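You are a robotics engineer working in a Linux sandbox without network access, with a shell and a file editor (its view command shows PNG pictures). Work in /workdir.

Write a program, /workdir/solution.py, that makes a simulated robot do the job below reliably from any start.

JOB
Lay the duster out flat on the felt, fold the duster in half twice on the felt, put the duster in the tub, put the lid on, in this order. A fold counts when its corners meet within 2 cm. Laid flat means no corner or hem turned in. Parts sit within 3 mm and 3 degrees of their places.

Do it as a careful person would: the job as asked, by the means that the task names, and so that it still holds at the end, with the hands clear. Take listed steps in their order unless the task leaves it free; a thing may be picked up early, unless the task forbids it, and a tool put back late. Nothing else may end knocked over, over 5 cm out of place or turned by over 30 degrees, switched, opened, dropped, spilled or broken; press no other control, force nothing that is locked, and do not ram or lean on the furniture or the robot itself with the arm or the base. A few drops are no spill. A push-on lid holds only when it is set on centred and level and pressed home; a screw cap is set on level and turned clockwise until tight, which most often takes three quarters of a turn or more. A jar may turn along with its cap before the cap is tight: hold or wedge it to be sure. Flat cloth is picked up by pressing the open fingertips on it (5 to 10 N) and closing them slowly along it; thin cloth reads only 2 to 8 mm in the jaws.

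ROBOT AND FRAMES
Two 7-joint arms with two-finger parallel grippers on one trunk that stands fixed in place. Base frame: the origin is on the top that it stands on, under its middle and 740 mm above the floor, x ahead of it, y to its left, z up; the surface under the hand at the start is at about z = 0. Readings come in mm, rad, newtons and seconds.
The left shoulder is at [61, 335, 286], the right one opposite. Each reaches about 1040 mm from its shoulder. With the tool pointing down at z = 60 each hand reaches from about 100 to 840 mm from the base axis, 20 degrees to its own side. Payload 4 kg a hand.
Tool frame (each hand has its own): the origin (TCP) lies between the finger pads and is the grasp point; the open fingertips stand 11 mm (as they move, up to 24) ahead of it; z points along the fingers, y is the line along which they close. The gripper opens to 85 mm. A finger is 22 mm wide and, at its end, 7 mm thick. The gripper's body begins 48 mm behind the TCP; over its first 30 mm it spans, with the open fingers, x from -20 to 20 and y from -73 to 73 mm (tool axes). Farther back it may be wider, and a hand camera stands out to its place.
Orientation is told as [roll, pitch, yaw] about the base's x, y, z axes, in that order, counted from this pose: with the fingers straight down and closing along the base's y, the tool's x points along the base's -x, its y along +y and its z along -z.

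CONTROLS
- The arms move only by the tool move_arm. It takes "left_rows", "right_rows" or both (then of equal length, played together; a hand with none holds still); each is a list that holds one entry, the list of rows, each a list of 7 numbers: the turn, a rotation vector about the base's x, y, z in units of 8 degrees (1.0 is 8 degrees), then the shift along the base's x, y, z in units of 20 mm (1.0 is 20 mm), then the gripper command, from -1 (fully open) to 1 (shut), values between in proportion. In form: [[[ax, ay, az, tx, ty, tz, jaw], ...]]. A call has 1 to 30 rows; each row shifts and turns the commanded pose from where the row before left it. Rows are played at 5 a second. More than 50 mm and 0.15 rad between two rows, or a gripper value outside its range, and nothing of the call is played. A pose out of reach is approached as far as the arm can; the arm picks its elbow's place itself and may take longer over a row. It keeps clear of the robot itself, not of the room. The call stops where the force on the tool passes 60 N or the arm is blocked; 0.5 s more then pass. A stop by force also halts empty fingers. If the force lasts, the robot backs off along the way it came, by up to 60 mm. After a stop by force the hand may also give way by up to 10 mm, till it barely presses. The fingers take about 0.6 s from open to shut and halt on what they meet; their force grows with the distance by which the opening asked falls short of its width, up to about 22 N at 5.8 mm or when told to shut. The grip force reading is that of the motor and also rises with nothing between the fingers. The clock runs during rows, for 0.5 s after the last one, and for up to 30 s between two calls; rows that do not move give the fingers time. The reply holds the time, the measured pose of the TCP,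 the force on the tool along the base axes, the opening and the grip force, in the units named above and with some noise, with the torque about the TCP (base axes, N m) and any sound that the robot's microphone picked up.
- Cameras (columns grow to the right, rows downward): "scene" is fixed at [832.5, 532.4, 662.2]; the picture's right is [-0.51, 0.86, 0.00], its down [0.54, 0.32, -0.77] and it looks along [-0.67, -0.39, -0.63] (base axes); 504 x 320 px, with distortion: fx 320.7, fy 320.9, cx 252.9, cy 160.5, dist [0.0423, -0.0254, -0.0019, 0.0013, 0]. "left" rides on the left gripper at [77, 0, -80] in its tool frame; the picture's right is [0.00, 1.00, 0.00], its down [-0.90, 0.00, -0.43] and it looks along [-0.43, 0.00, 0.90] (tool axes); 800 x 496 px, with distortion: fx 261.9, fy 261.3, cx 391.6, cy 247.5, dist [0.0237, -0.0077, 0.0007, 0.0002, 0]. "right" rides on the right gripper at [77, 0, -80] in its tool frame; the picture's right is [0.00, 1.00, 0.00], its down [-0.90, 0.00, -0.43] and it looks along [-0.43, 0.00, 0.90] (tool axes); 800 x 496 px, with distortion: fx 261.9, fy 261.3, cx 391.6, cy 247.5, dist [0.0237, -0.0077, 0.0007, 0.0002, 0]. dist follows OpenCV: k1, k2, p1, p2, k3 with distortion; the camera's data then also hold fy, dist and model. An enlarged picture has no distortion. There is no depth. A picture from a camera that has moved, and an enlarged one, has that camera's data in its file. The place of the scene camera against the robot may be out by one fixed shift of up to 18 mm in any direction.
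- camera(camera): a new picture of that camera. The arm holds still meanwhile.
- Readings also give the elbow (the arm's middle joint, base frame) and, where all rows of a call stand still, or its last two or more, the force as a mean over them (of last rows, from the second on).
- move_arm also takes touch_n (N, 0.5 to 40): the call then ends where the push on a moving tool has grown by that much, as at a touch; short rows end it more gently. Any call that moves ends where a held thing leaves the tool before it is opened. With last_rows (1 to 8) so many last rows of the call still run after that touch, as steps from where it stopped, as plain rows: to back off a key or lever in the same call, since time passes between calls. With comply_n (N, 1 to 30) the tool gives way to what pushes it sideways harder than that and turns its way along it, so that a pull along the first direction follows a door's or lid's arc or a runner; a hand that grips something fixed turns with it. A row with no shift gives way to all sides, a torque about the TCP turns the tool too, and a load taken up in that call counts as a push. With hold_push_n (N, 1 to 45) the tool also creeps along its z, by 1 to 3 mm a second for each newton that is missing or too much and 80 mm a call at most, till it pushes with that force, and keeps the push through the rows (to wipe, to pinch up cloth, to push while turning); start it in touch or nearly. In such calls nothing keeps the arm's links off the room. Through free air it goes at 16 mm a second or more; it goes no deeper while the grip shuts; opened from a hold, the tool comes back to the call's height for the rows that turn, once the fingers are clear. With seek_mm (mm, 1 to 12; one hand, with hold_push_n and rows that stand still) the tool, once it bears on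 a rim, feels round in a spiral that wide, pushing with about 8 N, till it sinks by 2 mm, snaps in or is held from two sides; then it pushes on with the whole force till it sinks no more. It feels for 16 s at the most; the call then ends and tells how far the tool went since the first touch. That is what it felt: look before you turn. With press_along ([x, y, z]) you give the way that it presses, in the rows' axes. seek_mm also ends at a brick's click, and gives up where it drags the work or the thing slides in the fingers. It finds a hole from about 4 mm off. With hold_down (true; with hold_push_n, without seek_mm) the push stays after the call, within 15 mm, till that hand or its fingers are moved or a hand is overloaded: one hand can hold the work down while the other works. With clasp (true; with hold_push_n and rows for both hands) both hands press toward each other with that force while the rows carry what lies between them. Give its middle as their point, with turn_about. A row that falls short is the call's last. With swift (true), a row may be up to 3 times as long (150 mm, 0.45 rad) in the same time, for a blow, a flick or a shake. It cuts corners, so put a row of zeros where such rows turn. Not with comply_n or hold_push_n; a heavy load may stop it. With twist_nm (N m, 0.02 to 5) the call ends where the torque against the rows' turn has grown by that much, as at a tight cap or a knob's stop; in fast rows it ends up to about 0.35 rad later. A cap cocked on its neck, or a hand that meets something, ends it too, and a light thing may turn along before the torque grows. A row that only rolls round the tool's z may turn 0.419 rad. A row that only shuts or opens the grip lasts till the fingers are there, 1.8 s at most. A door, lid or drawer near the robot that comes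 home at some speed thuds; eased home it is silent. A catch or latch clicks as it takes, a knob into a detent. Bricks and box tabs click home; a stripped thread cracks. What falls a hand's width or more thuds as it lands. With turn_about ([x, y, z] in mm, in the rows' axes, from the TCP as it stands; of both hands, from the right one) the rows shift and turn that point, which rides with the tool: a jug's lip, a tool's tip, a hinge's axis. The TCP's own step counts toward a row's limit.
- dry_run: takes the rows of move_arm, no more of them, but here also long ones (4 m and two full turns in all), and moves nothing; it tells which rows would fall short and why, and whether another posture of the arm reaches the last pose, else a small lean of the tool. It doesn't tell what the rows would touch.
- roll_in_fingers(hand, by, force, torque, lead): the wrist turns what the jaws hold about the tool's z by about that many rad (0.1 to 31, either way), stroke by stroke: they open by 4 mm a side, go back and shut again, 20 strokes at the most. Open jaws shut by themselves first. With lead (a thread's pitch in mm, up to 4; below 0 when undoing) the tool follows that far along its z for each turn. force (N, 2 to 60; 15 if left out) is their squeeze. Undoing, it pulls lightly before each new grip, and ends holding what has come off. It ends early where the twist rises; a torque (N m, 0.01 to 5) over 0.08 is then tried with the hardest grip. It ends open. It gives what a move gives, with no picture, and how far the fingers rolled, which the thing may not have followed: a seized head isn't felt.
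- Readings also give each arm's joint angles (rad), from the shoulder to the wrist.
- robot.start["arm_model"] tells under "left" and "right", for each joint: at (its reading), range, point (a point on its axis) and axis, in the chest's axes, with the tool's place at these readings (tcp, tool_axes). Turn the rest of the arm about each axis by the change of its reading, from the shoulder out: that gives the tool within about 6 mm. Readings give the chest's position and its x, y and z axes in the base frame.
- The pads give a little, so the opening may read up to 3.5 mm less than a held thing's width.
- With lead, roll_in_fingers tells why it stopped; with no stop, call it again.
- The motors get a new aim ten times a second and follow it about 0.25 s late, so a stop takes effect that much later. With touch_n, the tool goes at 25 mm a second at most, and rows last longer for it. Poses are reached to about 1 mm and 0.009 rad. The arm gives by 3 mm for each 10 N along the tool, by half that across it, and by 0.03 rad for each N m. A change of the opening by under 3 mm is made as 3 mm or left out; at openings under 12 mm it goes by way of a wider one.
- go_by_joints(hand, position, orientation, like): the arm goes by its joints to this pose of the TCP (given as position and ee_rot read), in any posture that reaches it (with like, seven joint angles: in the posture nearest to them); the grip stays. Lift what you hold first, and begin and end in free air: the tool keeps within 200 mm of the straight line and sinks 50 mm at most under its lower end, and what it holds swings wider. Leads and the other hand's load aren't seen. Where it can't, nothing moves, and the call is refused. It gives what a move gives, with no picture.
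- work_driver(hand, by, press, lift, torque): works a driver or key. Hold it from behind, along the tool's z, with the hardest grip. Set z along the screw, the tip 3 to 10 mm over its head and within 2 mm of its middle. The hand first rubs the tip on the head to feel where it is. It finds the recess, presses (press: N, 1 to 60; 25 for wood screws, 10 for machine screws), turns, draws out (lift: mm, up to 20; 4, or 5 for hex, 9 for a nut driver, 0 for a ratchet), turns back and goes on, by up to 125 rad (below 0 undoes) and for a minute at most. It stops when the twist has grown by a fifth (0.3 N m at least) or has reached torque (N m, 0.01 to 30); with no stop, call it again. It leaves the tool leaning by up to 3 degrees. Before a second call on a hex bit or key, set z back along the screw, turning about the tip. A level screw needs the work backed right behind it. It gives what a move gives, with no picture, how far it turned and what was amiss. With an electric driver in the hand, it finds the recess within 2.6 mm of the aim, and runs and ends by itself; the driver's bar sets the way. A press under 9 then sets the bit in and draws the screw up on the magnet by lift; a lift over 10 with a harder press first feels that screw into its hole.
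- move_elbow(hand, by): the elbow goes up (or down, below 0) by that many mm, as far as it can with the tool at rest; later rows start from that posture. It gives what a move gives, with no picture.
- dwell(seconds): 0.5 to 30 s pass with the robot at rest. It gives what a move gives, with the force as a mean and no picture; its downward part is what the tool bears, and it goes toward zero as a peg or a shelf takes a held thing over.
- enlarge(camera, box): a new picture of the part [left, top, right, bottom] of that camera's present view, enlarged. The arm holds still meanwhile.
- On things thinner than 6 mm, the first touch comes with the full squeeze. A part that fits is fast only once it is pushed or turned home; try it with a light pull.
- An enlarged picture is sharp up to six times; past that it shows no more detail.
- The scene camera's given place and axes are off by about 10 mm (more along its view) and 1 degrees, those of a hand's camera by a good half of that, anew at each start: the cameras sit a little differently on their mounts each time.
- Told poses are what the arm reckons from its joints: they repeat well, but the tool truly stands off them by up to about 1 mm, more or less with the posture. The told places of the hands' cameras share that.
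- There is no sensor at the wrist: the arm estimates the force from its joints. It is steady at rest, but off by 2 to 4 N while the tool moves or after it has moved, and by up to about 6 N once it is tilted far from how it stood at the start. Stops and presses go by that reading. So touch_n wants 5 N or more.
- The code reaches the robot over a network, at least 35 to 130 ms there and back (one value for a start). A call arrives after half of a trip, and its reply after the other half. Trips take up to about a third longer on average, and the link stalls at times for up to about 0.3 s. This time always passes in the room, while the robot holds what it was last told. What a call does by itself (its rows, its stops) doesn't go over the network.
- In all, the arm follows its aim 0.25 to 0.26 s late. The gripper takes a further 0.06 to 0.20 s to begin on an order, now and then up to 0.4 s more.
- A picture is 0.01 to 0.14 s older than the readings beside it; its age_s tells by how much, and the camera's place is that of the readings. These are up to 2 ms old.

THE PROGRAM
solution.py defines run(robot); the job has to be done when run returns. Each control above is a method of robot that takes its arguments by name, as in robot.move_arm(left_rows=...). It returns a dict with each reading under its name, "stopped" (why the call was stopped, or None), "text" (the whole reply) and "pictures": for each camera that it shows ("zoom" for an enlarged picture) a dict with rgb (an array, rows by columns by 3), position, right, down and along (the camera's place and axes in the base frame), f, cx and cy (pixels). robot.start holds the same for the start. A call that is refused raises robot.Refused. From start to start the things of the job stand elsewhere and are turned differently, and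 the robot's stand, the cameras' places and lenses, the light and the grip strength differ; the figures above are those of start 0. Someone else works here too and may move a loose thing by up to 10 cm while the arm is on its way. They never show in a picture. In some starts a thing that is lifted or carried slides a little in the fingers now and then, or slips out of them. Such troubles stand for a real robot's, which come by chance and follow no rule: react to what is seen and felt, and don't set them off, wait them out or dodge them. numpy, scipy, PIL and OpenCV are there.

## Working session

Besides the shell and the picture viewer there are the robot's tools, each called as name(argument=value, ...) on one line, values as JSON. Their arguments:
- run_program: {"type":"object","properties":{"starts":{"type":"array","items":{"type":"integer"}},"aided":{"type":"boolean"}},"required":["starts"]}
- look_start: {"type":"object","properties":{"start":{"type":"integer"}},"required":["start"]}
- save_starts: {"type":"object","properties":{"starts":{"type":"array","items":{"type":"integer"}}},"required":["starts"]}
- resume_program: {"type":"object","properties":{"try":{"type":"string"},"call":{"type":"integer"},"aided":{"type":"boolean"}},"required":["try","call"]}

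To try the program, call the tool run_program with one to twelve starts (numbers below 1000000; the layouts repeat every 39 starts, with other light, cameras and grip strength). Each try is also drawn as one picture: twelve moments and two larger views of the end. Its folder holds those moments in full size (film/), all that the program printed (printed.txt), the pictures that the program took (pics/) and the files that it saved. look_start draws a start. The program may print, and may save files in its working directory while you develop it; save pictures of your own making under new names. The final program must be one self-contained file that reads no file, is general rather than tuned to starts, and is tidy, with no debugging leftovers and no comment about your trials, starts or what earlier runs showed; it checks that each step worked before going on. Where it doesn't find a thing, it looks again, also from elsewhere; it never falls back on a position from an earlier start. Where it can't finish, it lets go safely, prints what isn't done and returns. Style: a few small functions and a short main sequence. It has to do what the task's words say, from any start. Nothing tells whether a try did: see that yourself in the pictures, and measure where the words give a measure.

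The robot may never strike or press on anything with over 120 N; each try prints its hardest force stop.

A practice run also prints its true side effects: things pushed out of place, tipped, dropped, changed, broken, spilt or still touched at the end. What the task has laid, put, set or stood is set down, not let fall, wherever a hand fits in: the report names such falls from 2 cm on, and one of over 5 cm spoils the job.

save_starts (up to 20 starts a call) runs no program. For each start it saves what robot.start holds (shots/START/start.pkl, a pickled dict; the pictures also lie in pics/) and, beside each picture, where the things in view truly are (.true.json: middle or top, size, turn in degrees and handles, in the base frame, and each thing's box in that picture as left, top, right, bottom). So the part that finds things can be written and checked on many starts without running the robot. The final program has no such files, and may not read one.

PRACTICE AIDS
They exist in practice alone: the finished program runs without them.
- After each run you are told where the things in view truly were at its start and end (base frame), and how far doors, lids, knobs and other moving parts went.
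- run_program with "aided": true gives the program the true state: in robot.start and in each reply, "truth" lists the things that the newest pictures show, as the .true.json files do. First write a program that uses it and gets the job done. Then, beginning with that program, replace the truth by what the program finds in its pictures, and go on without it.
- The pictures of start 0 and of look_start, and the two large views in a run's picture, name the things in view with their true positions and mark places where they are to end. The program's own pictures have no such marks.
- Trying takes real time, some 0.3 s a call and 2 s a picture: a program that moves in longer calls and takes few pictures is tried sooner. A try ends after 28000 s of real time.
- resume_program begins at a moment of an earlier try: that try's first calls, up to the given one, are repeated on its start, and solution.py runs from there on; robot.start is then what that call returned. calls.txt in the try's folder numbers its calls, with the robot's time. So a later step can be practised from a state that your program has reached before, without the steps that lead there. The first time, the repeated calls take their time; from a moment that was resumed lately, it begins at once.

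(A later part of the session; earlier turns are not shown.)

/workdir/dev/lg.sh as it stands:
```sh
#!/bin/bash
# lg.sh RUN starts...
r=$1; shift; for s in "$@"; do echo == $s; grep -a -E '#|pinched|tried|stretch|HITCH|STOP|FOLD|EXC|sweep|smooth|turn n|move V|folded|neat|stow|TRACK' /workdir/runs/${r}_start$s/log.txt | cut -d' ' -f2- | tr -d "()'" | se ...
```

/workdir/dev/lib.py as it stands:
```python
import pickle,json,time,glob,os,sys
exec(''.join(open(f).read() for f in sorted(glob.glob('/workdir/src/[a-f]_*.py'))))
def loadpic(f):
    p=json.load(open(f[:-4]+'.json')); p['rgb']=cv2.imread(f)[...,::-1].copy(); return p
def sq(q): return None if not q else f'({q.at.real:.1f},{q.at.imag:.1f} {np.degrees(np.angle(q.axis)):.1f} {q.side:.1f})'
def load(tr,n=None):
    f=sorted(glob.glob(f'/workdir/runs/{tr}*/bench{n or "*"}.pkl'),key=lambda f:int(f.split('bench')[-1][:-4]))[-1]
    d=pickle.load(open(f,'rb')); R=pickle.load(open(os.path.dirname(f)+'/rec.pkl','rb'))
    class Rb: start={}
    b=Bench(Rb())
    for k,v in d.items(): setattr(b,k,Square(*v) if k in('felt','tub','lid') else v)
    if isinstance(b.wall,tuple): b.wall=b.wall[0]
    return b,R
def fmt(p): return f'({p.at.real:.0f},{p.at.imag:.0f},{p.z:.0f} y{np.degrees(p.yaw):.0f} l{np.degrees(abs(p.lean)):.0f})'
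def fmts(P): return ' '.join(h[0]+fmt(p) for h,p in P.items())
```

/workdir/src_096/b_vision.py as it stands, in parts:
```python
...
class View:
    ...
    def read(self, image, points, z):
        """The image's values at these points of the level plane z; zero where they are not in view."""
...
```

```bash
cd /workdir; bash dev/lg.sh 097 15 21 5 6 9 | sed 's/ tried \[[^]]*\]//; s/[0-9]* \[[lr] [^]]*\]//g; s/sweep n [0-9]*/sw/g; s/smooth n [0-9]*/sm/; s/V3 //; s/hitch:.*\] [0-9]* HITCH/H/' | tr -s ' ' | cut -c1-110
```

```text
== 15

#1 n22 t34 0.248 d7.2 st 0 132->194 2.0 2.0 
#2 n47 t84 0.304 d2.9 st 0 161->283 2.0 2.3 64 STOP row 3 left hand: arm was blocked upper arm on something ou
#3 n89 t153 0.460 d3.2 HITCH 97 pinch took nothing 
#4 n105 t178 0.467 d6.0 HITCH 113 pinch took nothing 
#5 n121 t204 0.478 d5.1 HITCH 129 pinch took nothing 
#6 n137 t229 0.488 d4.4 st 0 144->150 2.0 2.3 
#7 n159 t272 0.497 d2.4 HITCH 167 pinch took nothing 
#8 n176 t299 0.511 d4.4 st 0 171->181 1.7 2.0 
#9 n198 t339 0.927 sw 32 sw 10 
#10 n216 t372 0.914 d1.2 227 STOP row 16 left hand: arm was blocked upper arm on something outside HITCH 227 r
#11 n243 t414 0.400 d4.5 st 0 225->285 1.7 2.6 
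#12 n266 t458 0.403 d5.3 st 0 201->221 2.0 2.0 
#13 n287 t497 0.897 sw 21 sw 10 sw 13 
#14 n311 t538 0.909 turn n 311 d0.0 
#15 n328 t572 0.667 sw 18 
#16 n339 t589 0.670 d1.5 HITCH 347 pinch took nothing 
#17 n355 t615 0.659 d0.2 st 0 229->234 2.0 1.7 
#18 n377 t657 0.615 d3.1 st 0 202->217 2.0 2.0 
#19 n398 t704 0.926 sw 11 sw 17 
#20 n413 t732 0.939 sm 
#21 n428 t761 0.962 sm 
#22 n431 t764 0.957 d0.2 st 1 232->237 1.7 2.0 
#23 n451 t803 0.958 sm 
#24 n466 t833 0.959 sw 10 
#25 n475 t848 0.960 sm 
#26 n490 t879 0.972 LIMIT 
== 21

#1 n23 t35 0.227 d8.8 st 0 183->199 2.9 2.4 
#2 n49 t82 0.482 d2.7 st 0 170->176 2.4 2.9 
#3 n71 t126 0.777 d1.4 st 0 172->182 2.0 2.0 
#4 n93 t166 0.719 d1.8 st 0 216->245 8.4 3.3 
#5 n114 t211 0.753 d1.4 HITCH 122 pinch took nothing 
#6 n130 t238 0.773 d3.4 st 0 223->247 9.7 2.9 
#7 n153 t286 0.701 d1.5 st 0 215->232 2.9 1.5 
#8 n174 t327 0.901 sw 16 
#9 n184 t345 0.932 d2.6 st 0 208->220 2.4 2.0 
#10 n206 t385 0.927 sw 23 sw 18 sw 11 
#11 n227 t428 0.944 turn n 227 HITCH 227 duster lies out of reach 
#12 n233 t433 0.944 sw 11 sw 15 
#13 n242 t450 0.945 d4.0 st 1 214->224 2.4 2.9 
#14 n263 t491 0.919 sw 12 sw 13 
#15 n278 t522 0.933 turn n 278 d0.0 
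#16 n294 t556 0.609 sw 11 
#17 n303 t571 0.614 d3.7 st 0 234->256 2.4 1.5 
#18 n324 t616 0.964 sw 14 
#19 n333 t630 0.964 sm 
#20 n342 t647 0.976 
#21 n361 t685 0.484 folded? 297 0 n361 len 152 wid 312 way 15 [294 14] d0.7 st 0 237->243 2.9 2.4 
#22 n385 t728 0.448 d1.4 st 0 200->224 2.4 2.4 TRACK tub 99 lid 0 
#23 n431 t789 0.507 d1.6 st 0 221->228 2.0 2.4 
#24 n452 t833 0.934 sw 24 sw 13 
#25 n467 t864 0.943 sm 
#26 n482 t892 0.956 LIMIT 
== 5

#1 n22 t39 0.248 d5.9 HITCH 31 no clear way for left and right arm 
#2 n37 t62 0.238 d18.1 
#3 n56 t100 0.292 d3.3 st 0 170->260 2.1 1.5 
#4 n76 t145 0.483 d1.4 HITCH 84 pinch took nothing 
#5 n92 t176 0.509 d3.3 HITCH 99 pinch took nothing 
#6 n107 t202 0.508 d3.7 st 0 285->293 4.0 2.1 
#7 n126 t243 0.476 d3.2 HITCH 133 pinch took nothing 
#8 n141 t267 0.498 d3.9 st 0 212->234 1.5 2.5 
#9 n162 t310 0.947 sm 
#10 n185 t359 0.969 H 189 duster has been moved 
#11 n197 t381 0.968 sm 
#12 n207 t400 0.965 H 210 duster has been moved 
#13 n218 t420 0.965 d3.2 st 1 244->248 1.5 1.5 
#14 n239 t463 0.949 sw 14 
#15 n248 t478 0.950 sm 
#16 n257 t497 0.962 sw 14 
#17 n266 t515 0.964 d0.9 H 269 duster has been moved 
#18 n277 t529 0.965 sw 16 
#19 n286 t548 0.964 turn n 286 d0.0 HITCH 290 duster has been moved 
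#20 n298 t565 0.965 d0.8 H 301 duster has been moved 
#21 n309 t582 0.965 turn n 309 d0.0 318 STOP row 16 left hand: held thing left tool HITCH 320 pinch took nothi
#22 n329 t629 0.899 d4.1 H 333 duster has been moved 
#23 n341 t644 0.901 turn n 341 d0.0 HITCH 344 duster has been moved 
#24 n352 t658 0.901 d3.3 st 1 218->230 2.5 2.1 
#25 n372 t697 0.952 sw 20 
#26 n381 t716 0.948 turn n 381 d0.0 HITCH 385 duster has been moved 
#27 n393 t733 0.951 sw 21 
#28 n402 t754 0.947 d1.7 H 406 duster has been moved 
#29 n414 t772 0.949 turn n 414 d0.0 HITCH 417 duster has been moved 
#30 n425 t786 0.948 d1.3 H 428 duster has been moved 
#31 n436 t801 0.948 turn n 436 d0.0 HITCH 439 duster has been moved 
#32 n447 t816 0.948 d1.6 H 450 duster has been moved 
#33 n458 t834 0.945 turn n 458 d0.0 HITCH 461 duster has been moved 
#34 n469 t850 0.949 d3.8 H 472 duster has been moved 
#35 n480 t865 0.946 turn n 480 d0.0 HITCH 484 duster has been moved 
#36 n492 t879 0.946 d1.7 H 495 duster has been moved 
#37 n503 t893 0.947 turn n 503 d0.0 LIMIT 
== 6

#1 n31 t49 0.233 d6.3 HITCH 40 no clear way for left and right arm 
#2 n46 t67 0.242 d17.5 
#3 n66 t107 0.293 d5.0 st 0 113->130 2.3 2.3 
#4 n90 t153 0.329 d2.7 st 0 111->132 2.3 2.3 
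#5 n110 t189 0.359 d6.0 st 0 140->154 2.0 2.9 
#6 n131 t231 0.539 d3.1 st 0 182->212 2.0 2.0 
#7 n153 t278 0.883 d0.6 st 0 223->260 1.3 2.0 168 STOP row 23 left hand: held thing left tool hitch: duster sl
#8 n176 t322 0.932 sw 30 hitch: right hand HITCH 182 right hand 
#9 n228 t364 0.962 turn n 228 d0.0 HITCH 240 left hand 
#10 n248 t399 0.880 d4.2 st 0 243->249 2.0 2.0 
#11 n268 t436 0.961 sm 
#12 n277 t452 0.972 sm 
#13 n286 t471 0.972 d1.9 st 1 225->233 2.0 2.0 
#14 n307 t510 0.950 sm 
#15 n324 t542 0.970 
#16 n357 t624 0.511 folded? 297 0 n357 len 159 wid 313 way 16 [295 52] d4.1 st 0 240->245 2.3 2.9 
#17 n381 t668 0.494 d0.3 st 0 233->244 1.6 2.3 
#18 n402 t709 0.958 sw 27 
#19 n411 t728 0.964 d1.2 st 1 226->234 2.0 2.0 
#20 n431 t767 0.979 sw 21 
#21 n441 t789 0.976 turn n 441 d0.0 
#22 n458 t825 0.682 sw 11 
#23 n468 t848 0.683 d1.1 HITCH 475 pinch took nothing 
#24 n483 t875 0.682 d2.9 st 0 228->242 2.9 2.9 LIMIT 
== 9

#1 n23 t38 0.257 d4.8 HITCH 32 no clear way for right and left arm 
#2 n38 t62 0.257 d17.1 
#3 n57 t106 0.385 d2.9 st 0 227->254 3.2 8.4 
#4 n77 t148 0.810 d1.4 st 0 207->215 2.8 2.0 
#5 n97 t186 0.922 sw 19 
#6 n106 t208 0.927 sm 
#7 n128 t253 0.954 sm 
#8 n143 t282 0.954 HITCH 161 pinch took nothing 
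#9 n169 t343 0.931 sm 
#10 n179 t362 0.968 
#11 n205 t425 0.486 folded? 297 1 n205 len 153 wid 309 way -15 [21 294] hitch: ridge was missed [fold_and_stow
#12 n240 t505 0.368 folded? 297 0 n240 len 156 wid 251 way -15 [24 239] d2.8 HITCH 248 pinch took nothing 
#13 n256 t535 0.381 d4.6 HITCH 263 pinch took nothing 
#14 n271 t560 0.387 d5.0 HITCH 278 pinch took nothing 
#15 n286 t588 0.403 d3.1 HITCH 293 pinch took nothing 
#16 n301 t616 0.415 d3.5 H 312 duster slipped out of fingers 
#17 n323 t659 0.218 d7.1 HITCH 330 pinch took nothing 
#18 n338 t685 0.231 d11.8 
#19 n353 t723 0.498 d2.6 HITCH 362 pinch did not hold 
#20 n370 t751 0.496 d3.2 st 0 273->284 3.6 2.4 
#21 n392 t794 0.505 d3.9 st 0 190->211 1.6 2.8 
#22 n412 t832 0.662 d2.4 st 0 207->216 2.0 2.0 
#23 n432 t871 0.946 sw 11 sw 12 sw 13 LIMIT 
```

```bash
cd /workdir; grep -a -h -B1 "hitch: the pinch took nothing" runs/097_start*/log.txt | grep -a wipe | sed "s/.*wipe//; s/, '([^)]*)'//g" | tr -d "()'[]" | tr '\n' ';'; echo; grep -a -h "hitch: the .* did not get there" runs/097_start*/log.txt | cut -c1-900
```

```text
 l, 0.0; l, 4.0, r, 1.6; l, 6.0, r, 1.2; r, 2.4, l, 2.0; l, 3.6, r, 2.0; l, 1.6, r, 0.9; r, 2.5, l, 0.0; r, 6.9, l, 0.0; r, 2.0, l, 0.0; r, 2.0, l, 0.0; r, 2.0, l, 0.0; r, 0.0, l, 2.3; r, 1.5, l, 2.4; l, 4.0, r, 2.0; r, 1.4, l, 0.0; r, 0.0, l, 2.2; l, 2.2, r, 0.0; r, 0.0, l, 2.2; r, 0.0, l, 2.4; r, 2.5, l, 1.5; r, 2.1, l, 1.1; l, 1.5, r, 0.8; r, 2.5, l, 3.2; r, 0.0, l, 2.0; r, 0.0, l, 2.4; l, 1.3, r, 0.0; l, 2.4, r, 0.0; r, 5.2, l, 2.8; l, 2.8, r, 3.2; r, 2.4, l, 2.4; r, 4.0, l, 2.0; l, 4.0, r, 2.4; r, 6.8, l, 3.6;
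[610] hitch: the left hand did not get there: None ['spread', 'wipe_off', 'wipe_off', 'follow'] 172 t: 350.0 | left_position: [-42.8, -117.7, 88.5] | left_ee_rot: [-0.004, 0.0, 1.929] | left_contact_force: [-0.3, -1.0, 0.2] | left_ft_torque: [0.27, 0.09, -0.08] | left_opening: 44.4 | left_gripper_force: 0.2 | left_joint angles: [1.857, 0.621, 0.091, 1.77, -0.073, 0.754, -0.517] | left_elbow: [-4.1, 93.0, 628.1] | right_position: [191.3, -335.0, 94.2] | right_ee_rot: [0.003, -0.605, -2.368] | right_contact_force: [0.5, 0.2, 0.3] | right_ft_torque: [0.0, 0.12, 0.12] | right_opening: 44.4 | right_gripper_force: 0.0 | right_joint angles: [0.316, 0.518, -0.148, 2.377, 0.33, 0.866, 0.016] | right_elbow: [259.1, -271.1, 652.0] | left joints allow a turn about the tool's z of: [4.538, -0.175] | right joints allow a turn about the tool's z of: [5.236, -4.538] | the left forearm leant on something
[317] hitch: the left hand did not get there: stopped in row 3 (left hand): the arm was blocked (upper arm on something outside); the commanded pose is now the measured one ['spread', 'wipe_off', 'wipe_off', 'follow'] 64 t: 127.1 | left_position: [259.5, 352.0, 46.6] | left_ee_rot: [0.005, -0.595, -1.66] | left_contact_force: [-0.5, 0.6, 1.1] | left_ft_torque: [0.17, -0.16, -0.22] | left_opening: 44.6 | left_gripper_force: 0.0 | left_joint angles: [1.696, -0.935, 2.22, 2.407, 0.492, 0.559, -1.344] | left_elbow: [117.0, 661.0, 540.2] | right_position: [423.4, 75.0, 44.7] | right_ee_rot: [-0.002, 0.003, 2.691] | right_contact_force: [-2.3, 0.5, 1.4] | right_ft_torque: [-0.12, -0.34, 0.17] | right_opening: 43.6 | right_gripper_force: 0.0 | right_joint angles: [1.072, 0.86, 0.407, 1.491, -0.4, 0.869, -0.983] | right_elbow: [219.2, -50.9, 558.1] | left joints allow a turn about the tool's z o
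[325] hitch: the left hand did not get there: stopped in row 2 (left hand): the arm was blocked; the commanded pose is now the measured one ['view_from', 'go', 'travel', 'follow'] 71 t: 133.2 | left_position: [261.5, 347.8, 64.9] | left_ee_rot: [0.007, -0.604, -1.696] | left_contact_force: [-1.9, -0.3, 1.1] | left_ft_torque: [0.27, -0.33, -0.07] | left_opening: 85.1 | left_gripper_force: 0.1 | left_joint angles: [1.679, -0.908, 2.147, 2.391, 0.443, 0.63, -1.326] | left_elbow: [110.9, 654.9, 549.0] | right_position: [422.7, 75.0, 118.0] | right_ee_rot: [0.0, 0.003, 2.691] | right_contact_force: [-1.9, 1.1, 1.2] | right_ft_torque: [-0.03, -0.23, 0.03] | right_opening: 43.6 | right_gripper_force: 0.1 | right_joint angles: [1.089, 0.754, 0.44, 1.435, -0.342, 1.03, -1.026] | right_elbow: [200.1, -76.0, 591.1] | left joints allow a turn about the tool's z of: [5.76, -2.793] | right joints allo
[326] hitch: the left hand did not get there: stopped in row 2 (left hand): the arm was blocked (upper arm on something outside); the commanded pose is now the measured one ['go', 'make_room', 'travel', 'follow'] 73 t: 134.2 | left_position: [261.0, 344.3, 77.2] | left_ee_rot: [0.009, -0.609, -1.714] | left_contact_force: [-0.7, -0.6, 1.0] | left_ft_torque: [0.42, -0.16, -0.14] | left_opening: 85.1 | left_gripper_force: 0.0 | left_joint angles: [1.667, -0.888, 2.1, 2.386, 0.41, 0.67, -1.318] | left_elbow: [106.0, 649.9, 554.7] | right_position: [422.5, 74.6, 117.0] | right_ee_rot: [0.002, 0.003, 2.691] | right_contact_force: [-2.0, 1.3, 1.1] | right_ft_torque: [-0.06, -0.17, 0.09] | right_opening: 43.6 | right_gripper_force: 0.1 | right_joint angles: [1.089, 0.754, 0.44, 1.435, -0.342, 1.028, -1.026] | right_elbow: [200.0, -76.1, 590.1] | left joints allow a turn about the tool's z of: [
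[327] hitch: the left hand did not get there: stopped in row 2 (left hand): the arm was blocked (upper arm on something outside); the commanded pose is now the measured one ['view_from', 'go', 'make_room', 'follow'] 75 t: 135.2 | left_position: [257.8, 341.7, 81.2] | left_ee_rot: [0.016, -0.614, -1.749] | left_contact_force: [-0.9, -1.3, 0.2] | left_ft_torque: [0.35, -0.22, -0.15] | left_opening: 85.1 | left_gripper_force: 0.1 | left_joint angles: [1.665, -0.887, 2.082, 2.384, 0.407, 0.691, -1.302] | left_elbow: [105.1, 650.0, 556.0] | right_position: [422.4, 75.0, 117.1] | right_ee_rot: [0.002, 0.003, 2.693] | right_contact_force: [-1.9, 1.2, 0.8] | right_ft_torque: [-0.15, -0.2, 0.09] | right_opening: 43.6 | right_gripper_force: 0.0 | right_joint angles: [1.089, 0.754, 0.44, 1.435, -0.342, 1.03, -1.026] | right_elbow: [200.0, -75.1, 589.9] | left joints allow a turn about the tool's z 
[328] hitch: the left hand did not get there: stopped in row 2 (left hand): the arm was blocked (upper arm on something outside); the commanded pose is now the measured one ['view_from', 'go', 'travel', 'follow'] 77 t: 136.2 | left_position: [257.2, 338.5, 93.1] | left_ee_rot: [0.014, -0.62, -1.764] | left_contact_force: [-2.0, 0.5, 0.9] | left_ft_torque: [0.09, -0.44, -0.05] | left_opening: 85.1 | left_gripper_force: 0.0 | left_joint angles: [1.653, -0.869, 2.039, 2.379, 0.374, 0.73, -1.295] | left_elbow: [100.0, 644.9, 562.1] | right_position: [422.7, 74.8, 124.9] | right_ee_rot: [-0.005, 0.005, 2.693] | right_contact_force: [-1.4, -0.4, 2.6] | right_ft_torque: [0.1, -0.23, 0.11] | right_opening: 43.6 | right_gripper_force: 0.2 | right_joint angles: [1.087, 0.74, 0.438, 1.433, -0.337, 1.037, -1.03] | right_elbow: [198.0, -80.2, 595.1] | left joints allow a turn about the tool's z of: [
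[329] hitch: the left hand did not get there: stopped in row 2 (left hand): the arm was blocked (upper arm on something outside); the commanded pose is now the measured one ['go', 'make_room', 'travel', 'follow'] 79 t: 137.2 | left_position: [258.3, 336.5, 109.2] | left_ee_rot: [0.018, -0.62, -1.78] | left_contact_force: [-0.7, -1.1, 0.2] | left_ft_torque: [0.31, 0.0, -0.21] | left_opening: 85.1 | left_gripper_force: 0.0 | left_joint angles: [1.628, -0.838, 1.979, 2.365, 0.332, 0.78, -1.285] | left_elbow: [92.0, 636.9, 572.0] | right_position: [421.9, 73.6, 122.0] | right_ee_rot: [0.002, 0.004, 2.691] | right_contact_force: [-1.7, -0.5, 0.4] | right_ft_torque: [0.1, -0.25, 0.08] | right_opening: 43.6 | right_gripper_force: 0.1 | right_joint angles: [1.087, 0.745, 0.438, 1.433, -0.337, 1.037, -1.03] | right_elbow: [199.1, -77.8, 593.1] | left joints allow a turn about the tool's z of: [4.
[330] hitch: the left hand did not get there: stopped in row 2 (left hand): the arm was blocked (upper arm on something outside); the commanded pose is now the measured one ['view_from', 'go', 'make_room', 'follow'] 81 t: 139.1 | left_position: [252.0, 335.4, 110.7] | left_ee_rot: [0.019, -0.621, -1.815] | left_contact_force: [0.0, -0.1, 0.8] | left_ft_torque: [0.25, -0.03, -0.24] | left_opening: 85.1 | left_gripper_force: 0.1 | left_joint angles: [1.644, -0.803, 2.016, 2.368, 0.286, 0.787, -1.199] | left_elbow: [97.0, 626.9, 581.9] | right_position: [422.0, 73.4, 122.0] | right_ee_rot: [0.002, 0.004, 2.691] | right_contact_force: [-1.3, -0.4, 0.8] | right_ft_torque: [0.01, -0.23, 0.07] | right_opening: 43.6 | right_gripper_force: 0.0 | right_joint angles: [1.087, 0.745, 0.438, 1.433, -0.337, 1.037, -1.03] | right_elbow: [199.1, -77.8, 593.1] | left joints allow a turn about the tool's z
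[670] hitch: the right hand did not get there: stopped in row 16 (left hand): the arm was blocked (upper arm on something outside); the commanded pose is now the measured one ['flatten', 'spread', 'hang', 'follow'] 227 t: 391.8 | left_position: [308.8, 490.3, 339.8] | left_ee_rot: [-0.004, -0.014, 1.85] | left_contact_force: [-0.5, -0.2, 0.1] | left_ft_torque: [0.11, -0.15, -0.11] | left_opening: 2.0 | left_gripper_force: 18.6 | left_joint angles: [1.278, -0.592, 1.141, 1.815, 0.546, 1.6, 1.096] | left_elbow: [2.1, 552.9, 638.1] | right_position: [195.2, 286.9, 340.0] | right_ee_rot: [-0.105, 0.099, -2.929] | right_contact_force: [0.8, -0.4, 0.4] | right_ft_torque: [-0.06, 0.11, 0.15] | right_opening: 2.0 | right_gripper_force: 21.2 | right_joint angles: [1.401, 0.723, 0.068, 0.707, 0.003, 1.578, -1.136] | right_elbow: [112.0, -56.9, 601.1] | left joints allow a turn about the tool's z o
[605] hitch: the right hand did not get there: None ['sweep_corners', 'sweep_out', 'sweep_out', 'follow'] 182 t: 338.1 | left_position: [329.2, 604.0, 253.8] | left_ee_rot: [0.002, -0.002, -2.358] | left_contact_force: [-0.1, 0.3, 0.1] | left_ft_torque: [-0.11, 0.11, 0.03] | left_opening: 84.8 | left_gripper_force: 0.0 | left_joint angles: [-0.483, 0.241, 0.396, 1.777, -0.103, 1.145, 0.127] | left_elbow: [147.8, 383.0, 694.0] | right_position: [50.7, 59.5, 29.8] | right_ee_rot: [-0.04, -0.117, -1.639] | right_contact_force: [-1.2, 1.3, 0.6] | right_ft_torque: [-0.07, -0.1, 0.15] | right_opening: 72.4 | right_gripper_force: 0.1 | right_joint angles: [0.822, 1.459, -1.58, 1.902, 1.339, 1.546, -1.218] | right_elbow: [353.1, -32.1, 339.0] | right hand out of reach, approached as far as the arm can: row 1 (row 1: the arm would meet the robot's body; short by 16.0 mm and 0.0 rad) | right joint
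[738] hitch: the left hand did not get there: None ['try_hold', 'wipe_off', 'wipe_off', 'follow'] 240 t: 389.5 | left_position: [245.8, 190.3, 47.5] | left_ee_rot: [0.007, -0.476, -2.431] | left_contact_force: [1.2, -0.9, 0.4] | left_ft_torque: [0.27, 0.43, -0.22] | left_opening: 51.7 | left_gripper_force: 0.1 | left_joint angles: [0.082, 0.609, -0.093, 2.354, -0.599, 0.576, -0.307] | left_elbow: [300.0, 316.0, 631.1] | right_position: [59.1, 27.8, 24.2] | right_ee_rot: [0.002, -0.593, -2.473] | right_contact_force: [-1.3, 2.1, 6.0] | right_ft_torque: [-0.14, -0.19, 0.3] | right_opening: 52.0 | right_gripper_force: 0.9 | right_joint angles: [1.096, 0.918, -0.3, 1.719, -0.138, 1.012, -0.569] | right_elbow: [217.1, -36.2, 543.1] | right hand out of reach, approached as far as the arm can: row 1 (row 1: the arm would meet the robot's body; short by 23.0 mm and 0.0 rad) | left joints allow a
[1067] hitch: the right hand did not get there: stopped in row 3 (right hand): the force on the tool passed its limit at 60 N (the readings are from after the stop); the commanded pose is now the measured one ['view_from', 'go', 'travel', 'follow'] 382 t: 713.6 | left_position: [159.0, -31.8, 253.9] | left_ee_rot: [-0.002, -0.004, 1.834] | left_contact_force: [0.3, -2.5, 1.1] | left_ft_torque: [0.39, 0.03, -0.07] | left_opening: 44.0 | left_gripper_force: 0.1 | left_joint angles: [1.042, 0.239, -0.321, 1.78, 0.084, 1.14, -0.084] | left_elbow: [114.0, 249.2, 695.0] | right_position: [392.0, -630.2, 114.5] | right_ee_rot: [0.042, -0.002, 2.997] | right_contact_force: [0.7, -1.4, 0.2] | right_ft_torque: [0.26, 0.11, 0.1] | right_opening: 85.3 | right_gripper_force: 0.1 | right_joint angles: [-0.677, 0.545, 0.052, 1.812, 0.012, 0.766, 0.567] | right_elbow: [226.9, -471.1, 645.9] | right join
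```

```bash
cd /workdir; W=245 C=8 python dev/rec.py 097 2:7-25,5:9-21
```

```text
(no output)
```

View /workdir/view/m.png

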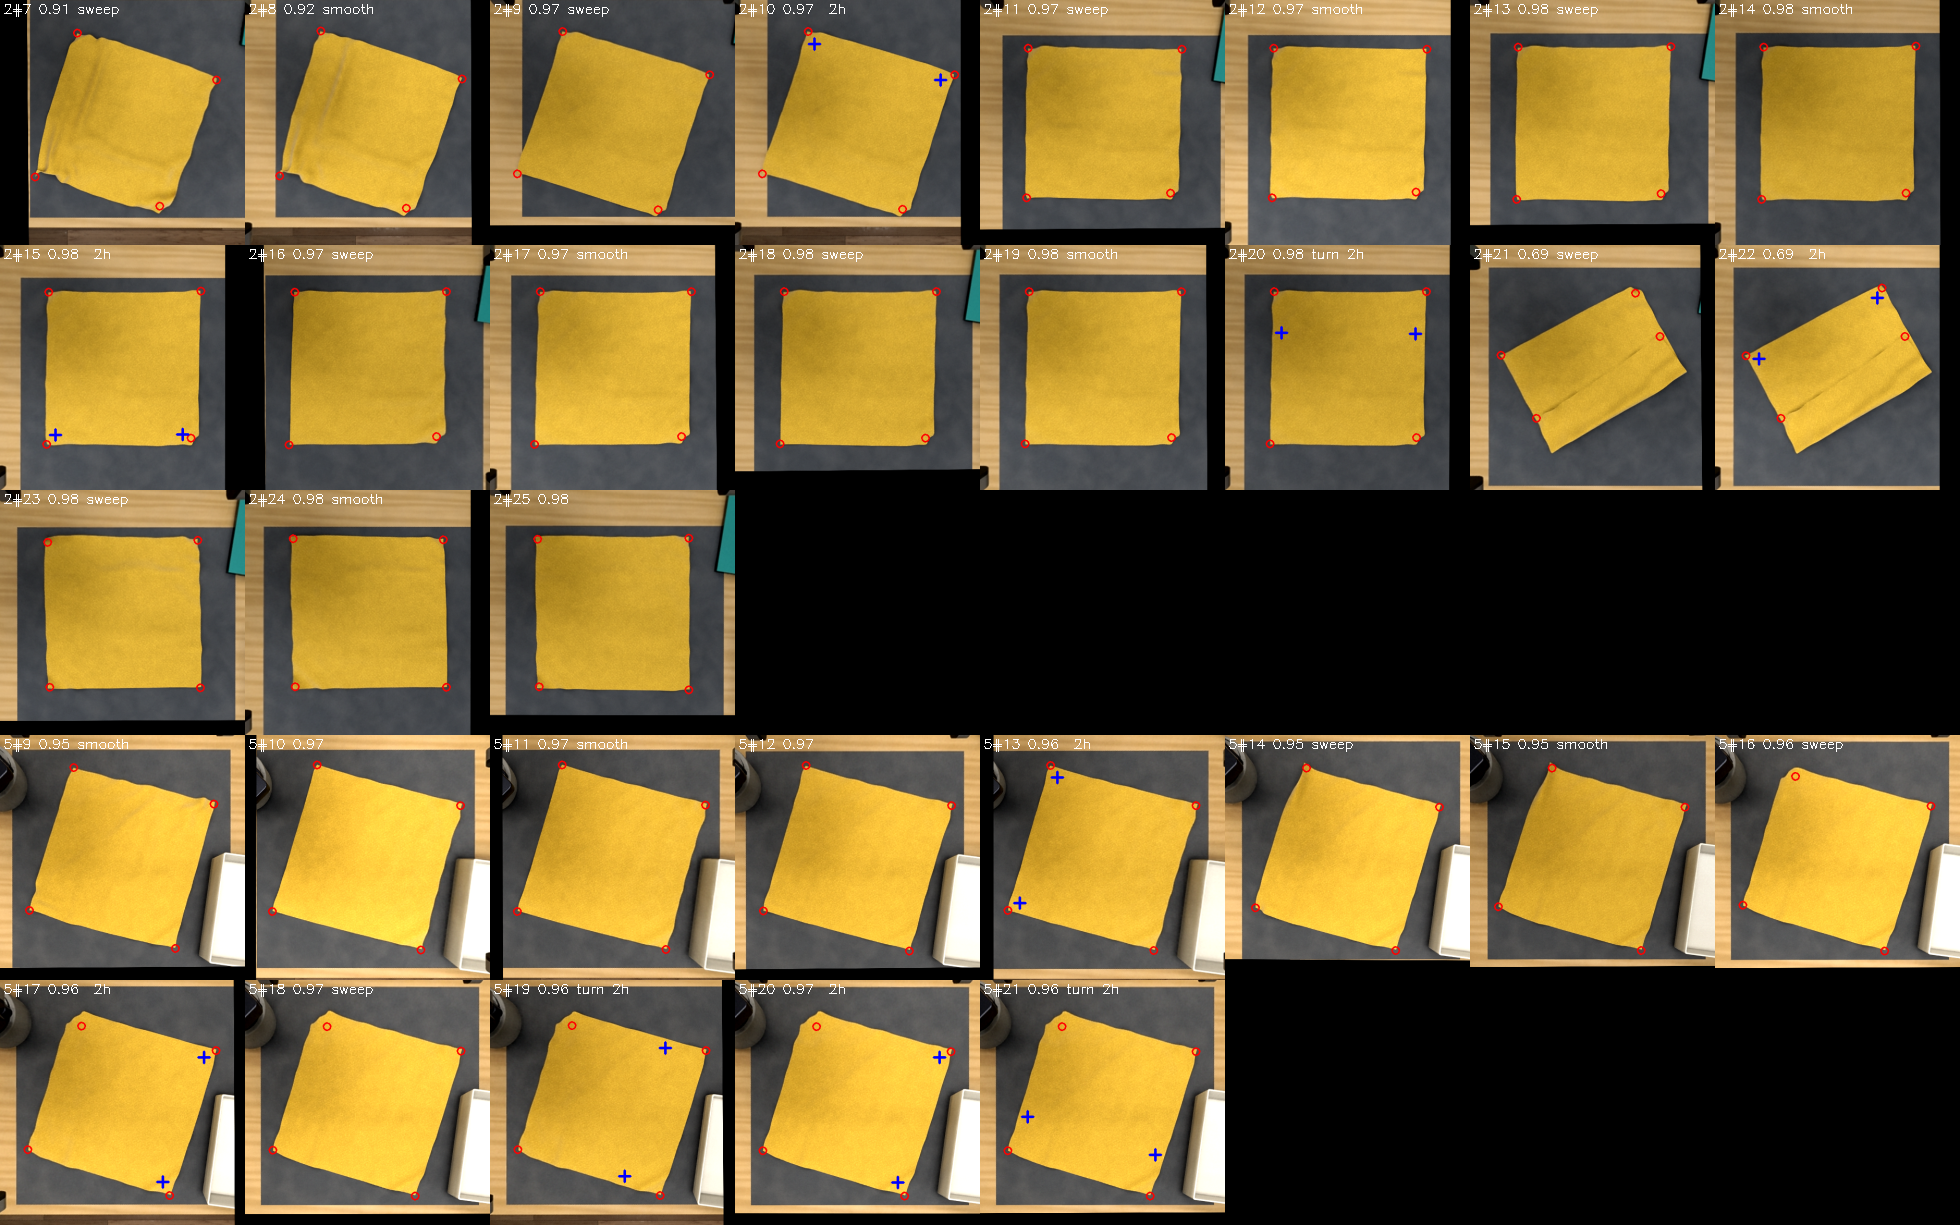

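```bash
cd /workdir; W=320 C=6 H=200 python dev/rec.py 097 14:7-10,21:20-21,6:15-16,9:10-12,17:17-19,15:26,12:7,2:25,21:26; cat > dev/fe.py <<'E'
# fold errors in the crease's frame
exec(open('/workdir/dev/lib.py').read())
for f in sorted(sum([glob.glob(f'/workdir/runs/{r}*/rec.pkl') for r in sys.argv[1].split(',')],[])):
    R=pickle.load(open(f,'rb'))
    for i,r in enumerate(R):
        if not r.get('checks') or not r['truth'].get('own_corners'): continue
        way,width,ok=r['checks'][0]; C=np.array(r['truth']['own_corners']); Z=(C@[1,1j,0]-r['ring'].mean())/way
        P=np.array(R[i-1]['truth']['own_corners'])
        print(f.split('/')[3],f'#{i+1}',round(width),int(ok),' '.join(f'({z.real:.0f},{z.imag:.0f},{c[2]:.0f})' for z,c in zip(Z,C)),'top',r['truth']['top_z'],'| before',[round(np.linalg.norm(P[a]-P[b])) for a,b in ((0,1),(1,2),(2,3),(3,0),(0,2),(1,3))],P[:,2].astype(int).tolist())
E
python dev/fe.py 097,096,080; grep -a -h best_fold runs/097_start{14,21,6,9,17}/log.txt | cut -d' ' -f5-
```

```text
080_start10 #9 297 1 (-66,146,1) (-72,-143,2) (-71,-137,1) (-48,156,1) top 29.0 | before [291, 290, 295, 286, 413, 408] [1, 2, 4, 1]
080_start10 #10 297 1 (-57,143,1) (-67,-134,3) (-70,-138,1) (-36,152,1) top 29.0 | before [289, 6, 294, 21, 283, 300] [1, 2, 1, 1]
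080_start10 #11 297 1 (-57,143,1) (-67,-135,3) (-70,-138,1) (-36,152,1) top 29.0 | before [278, 5, 292, 23, 281, 288] [1, 3, 1, 1]
080_start10 #12 148 1 (-64,59,1) (-73,65,4) (-73,66,1) (-72,46,1) top 31.0 | before [278, 5, 292, 23, 281, 288] [1, 3, 1, 1]
080_start10 #13 148 1 (-68,55,1) (-67,58,4) (-76,61,1) (-74,42,1) top 34.0 | before [11, 3, 19, 15, 11, 19] [1, 4, 1, 1]
080_start10 #14 148 0 (-67,54,1) (-61,58,4) (-74,61,1) (-74,41,1) top 36.0 | before [4, 9, 19, 15, 10, 18] [1, 4, 1, 1]
096_start10 #13 297 1 (-62,-141,4) (-65,-149,6) (-72,147,3) (-40,150,8) top 25.0 | before [291, 294, 284, 287, 416, 400] [1, 3, 1, 1]
096_start10 #14 148 0 (-73,57,3) (-74,72,6) (-55,79,1) (-57,31,1) top 24.0 | before [9, 296, 32, 292, 288, 300] [4, 6, 3, 8]
096_start6 #11 297 1 (-61,151,1) (-58,138,10) (-66,-150,6) (-68,-144,4) top 22.0 | before [279, 286, 290, 292, 402, 409] [12, 10, 4, 1]
096_start6 #12 148 0 (-88,-14,1) (-41,78,6) (-72,66,1) (-104,7,1) top 33.0 | before [16, 289, 7, 295, 302, 282] [1, 10, 6, 4]
097_start14 #8 297 1 (-58,-150,1) (-68,-145,1) (-71,150,8) (-64,142,1) top 17.0 | before [292, 294, 291, 286, 415, 408] [1, 1, 1, 8]
097_start14 #9 297 1 (-58,-149,2) (-60,-144,2) (-66,147,10) (-67,142,1) top 18.0 | before [11, 296, 13, 292, 301, 288] [1, 1, 8, 1]
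097_start14 #10 148 0 (-83,61,5) (-67,66,1) (-5,82,17) (-50,64,1) top 18.0 | before [6, 290, 10, 290, 295, 285] [2, 2, 10, 1]
097_start17 #18 297 1 (-65,149,4) (-55,151,1) (-63,-143,1) (-74,-146,6) top 23.0 | before [285, 290, 289, 292, 407, 410] [1, 5, 3, 4]
097_start17 #19 148 1 (-52,78,4) (-65,68,4) (-63,70,4) (-63,74,14) top 18.0 | before [11, 293, 13, 295, 292, 297] [4, 1, 1, 6]
097_start21 #21 297 0 (-62,-150,1) (-60,144,6) (-61,141,26) (-73,-141,3) top 26.0 | before [291, 280, 282, 293, 404, 404] [5, 6, 15, 1]
097_start6 #16 297 0 (-39,-157,1) (-55,138,1) (-62,158,1) (-86,-134,3) top 34.0 | before [291, 293, 289, 289, 416, 406] [3, 3, 1, 3]
097_start9 #11 297 1 (-61,-156,1) (-76,-141,5) (-60,150,8) (-63,138,1) top 25.0 | before [290, 286, 291, 292, 411, 408] [1, 5, 2, 1]
097_start9 #12 297 0 (-37,-132,1) (-49,-111,5) (-73,116,3) (-75,105,1) top 41.0 | before [21, 291, 14, 294, 305, 280] [1, 5, 8, 1]
l(371,362,0 y-48 l0) r(540,174,0 y-48 l7) -> l(501,412,11 y-75 l0) r(566,169,11 y-75 l7) 0s
r(455,267,0 y16 l17) l(531,288,0 y-164 l7) -> r(419,324,11 y15 l17) l(496,345,11 y-165 l7) 1s
r(471,270,0 y16 l17) l(547,292,0 y-164 l7) -> r(419,324,11 y15 l17) l(496,345,11 y-165 l7) 0s
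r(524,173,0 y-48 l7) l(355,361,0 y-228 l0) -> r(566,169,11 y-75 l7) l(501,413,11 y-255 l0) 0s
r(350,188,0 y-151 l0) l(572,312,0 y-151 l0) -> r(335,302,11 y-165 l0) l(580,368,11 y-165 l0) 0s
r(181,-57,0 y-134 l0) l(363,130,0 y-314 l7) -> r(356,-46,11 y-74 l0) l(286,206,11 y-254 l7) 0s
r(218,-38,0 y-132 l0) l(389,156,0 y-312 l7) -> r(326,-114,11 y-105 l0) l(391,137,11 y-285 l7) 0s
r(223,-35,0 y-132 l0) l(397,161,0 y-312 l7) -> r(326,-115,11 y-105 l0) l(392,138,11 y-285 l7) 0s
r(284,31,0 y-17 l17) l(359,8,0 y-197 l7) -> r(313,135,11 y-15 l17) l(390,114,11 y-195 l7) 0s
r(189,-54,0 y-136 l0) l(376,130,0 y-316 l7) -> r(355,-48,11 y-76 l0) l(289,206,11 y-256 l7) 0s
r(244,59,0 y13 l17) l(321,77,0 y-167 l7) -> r(277,96,11 y-16 l17) l(353,75,11 y-196 l7) 0s
```

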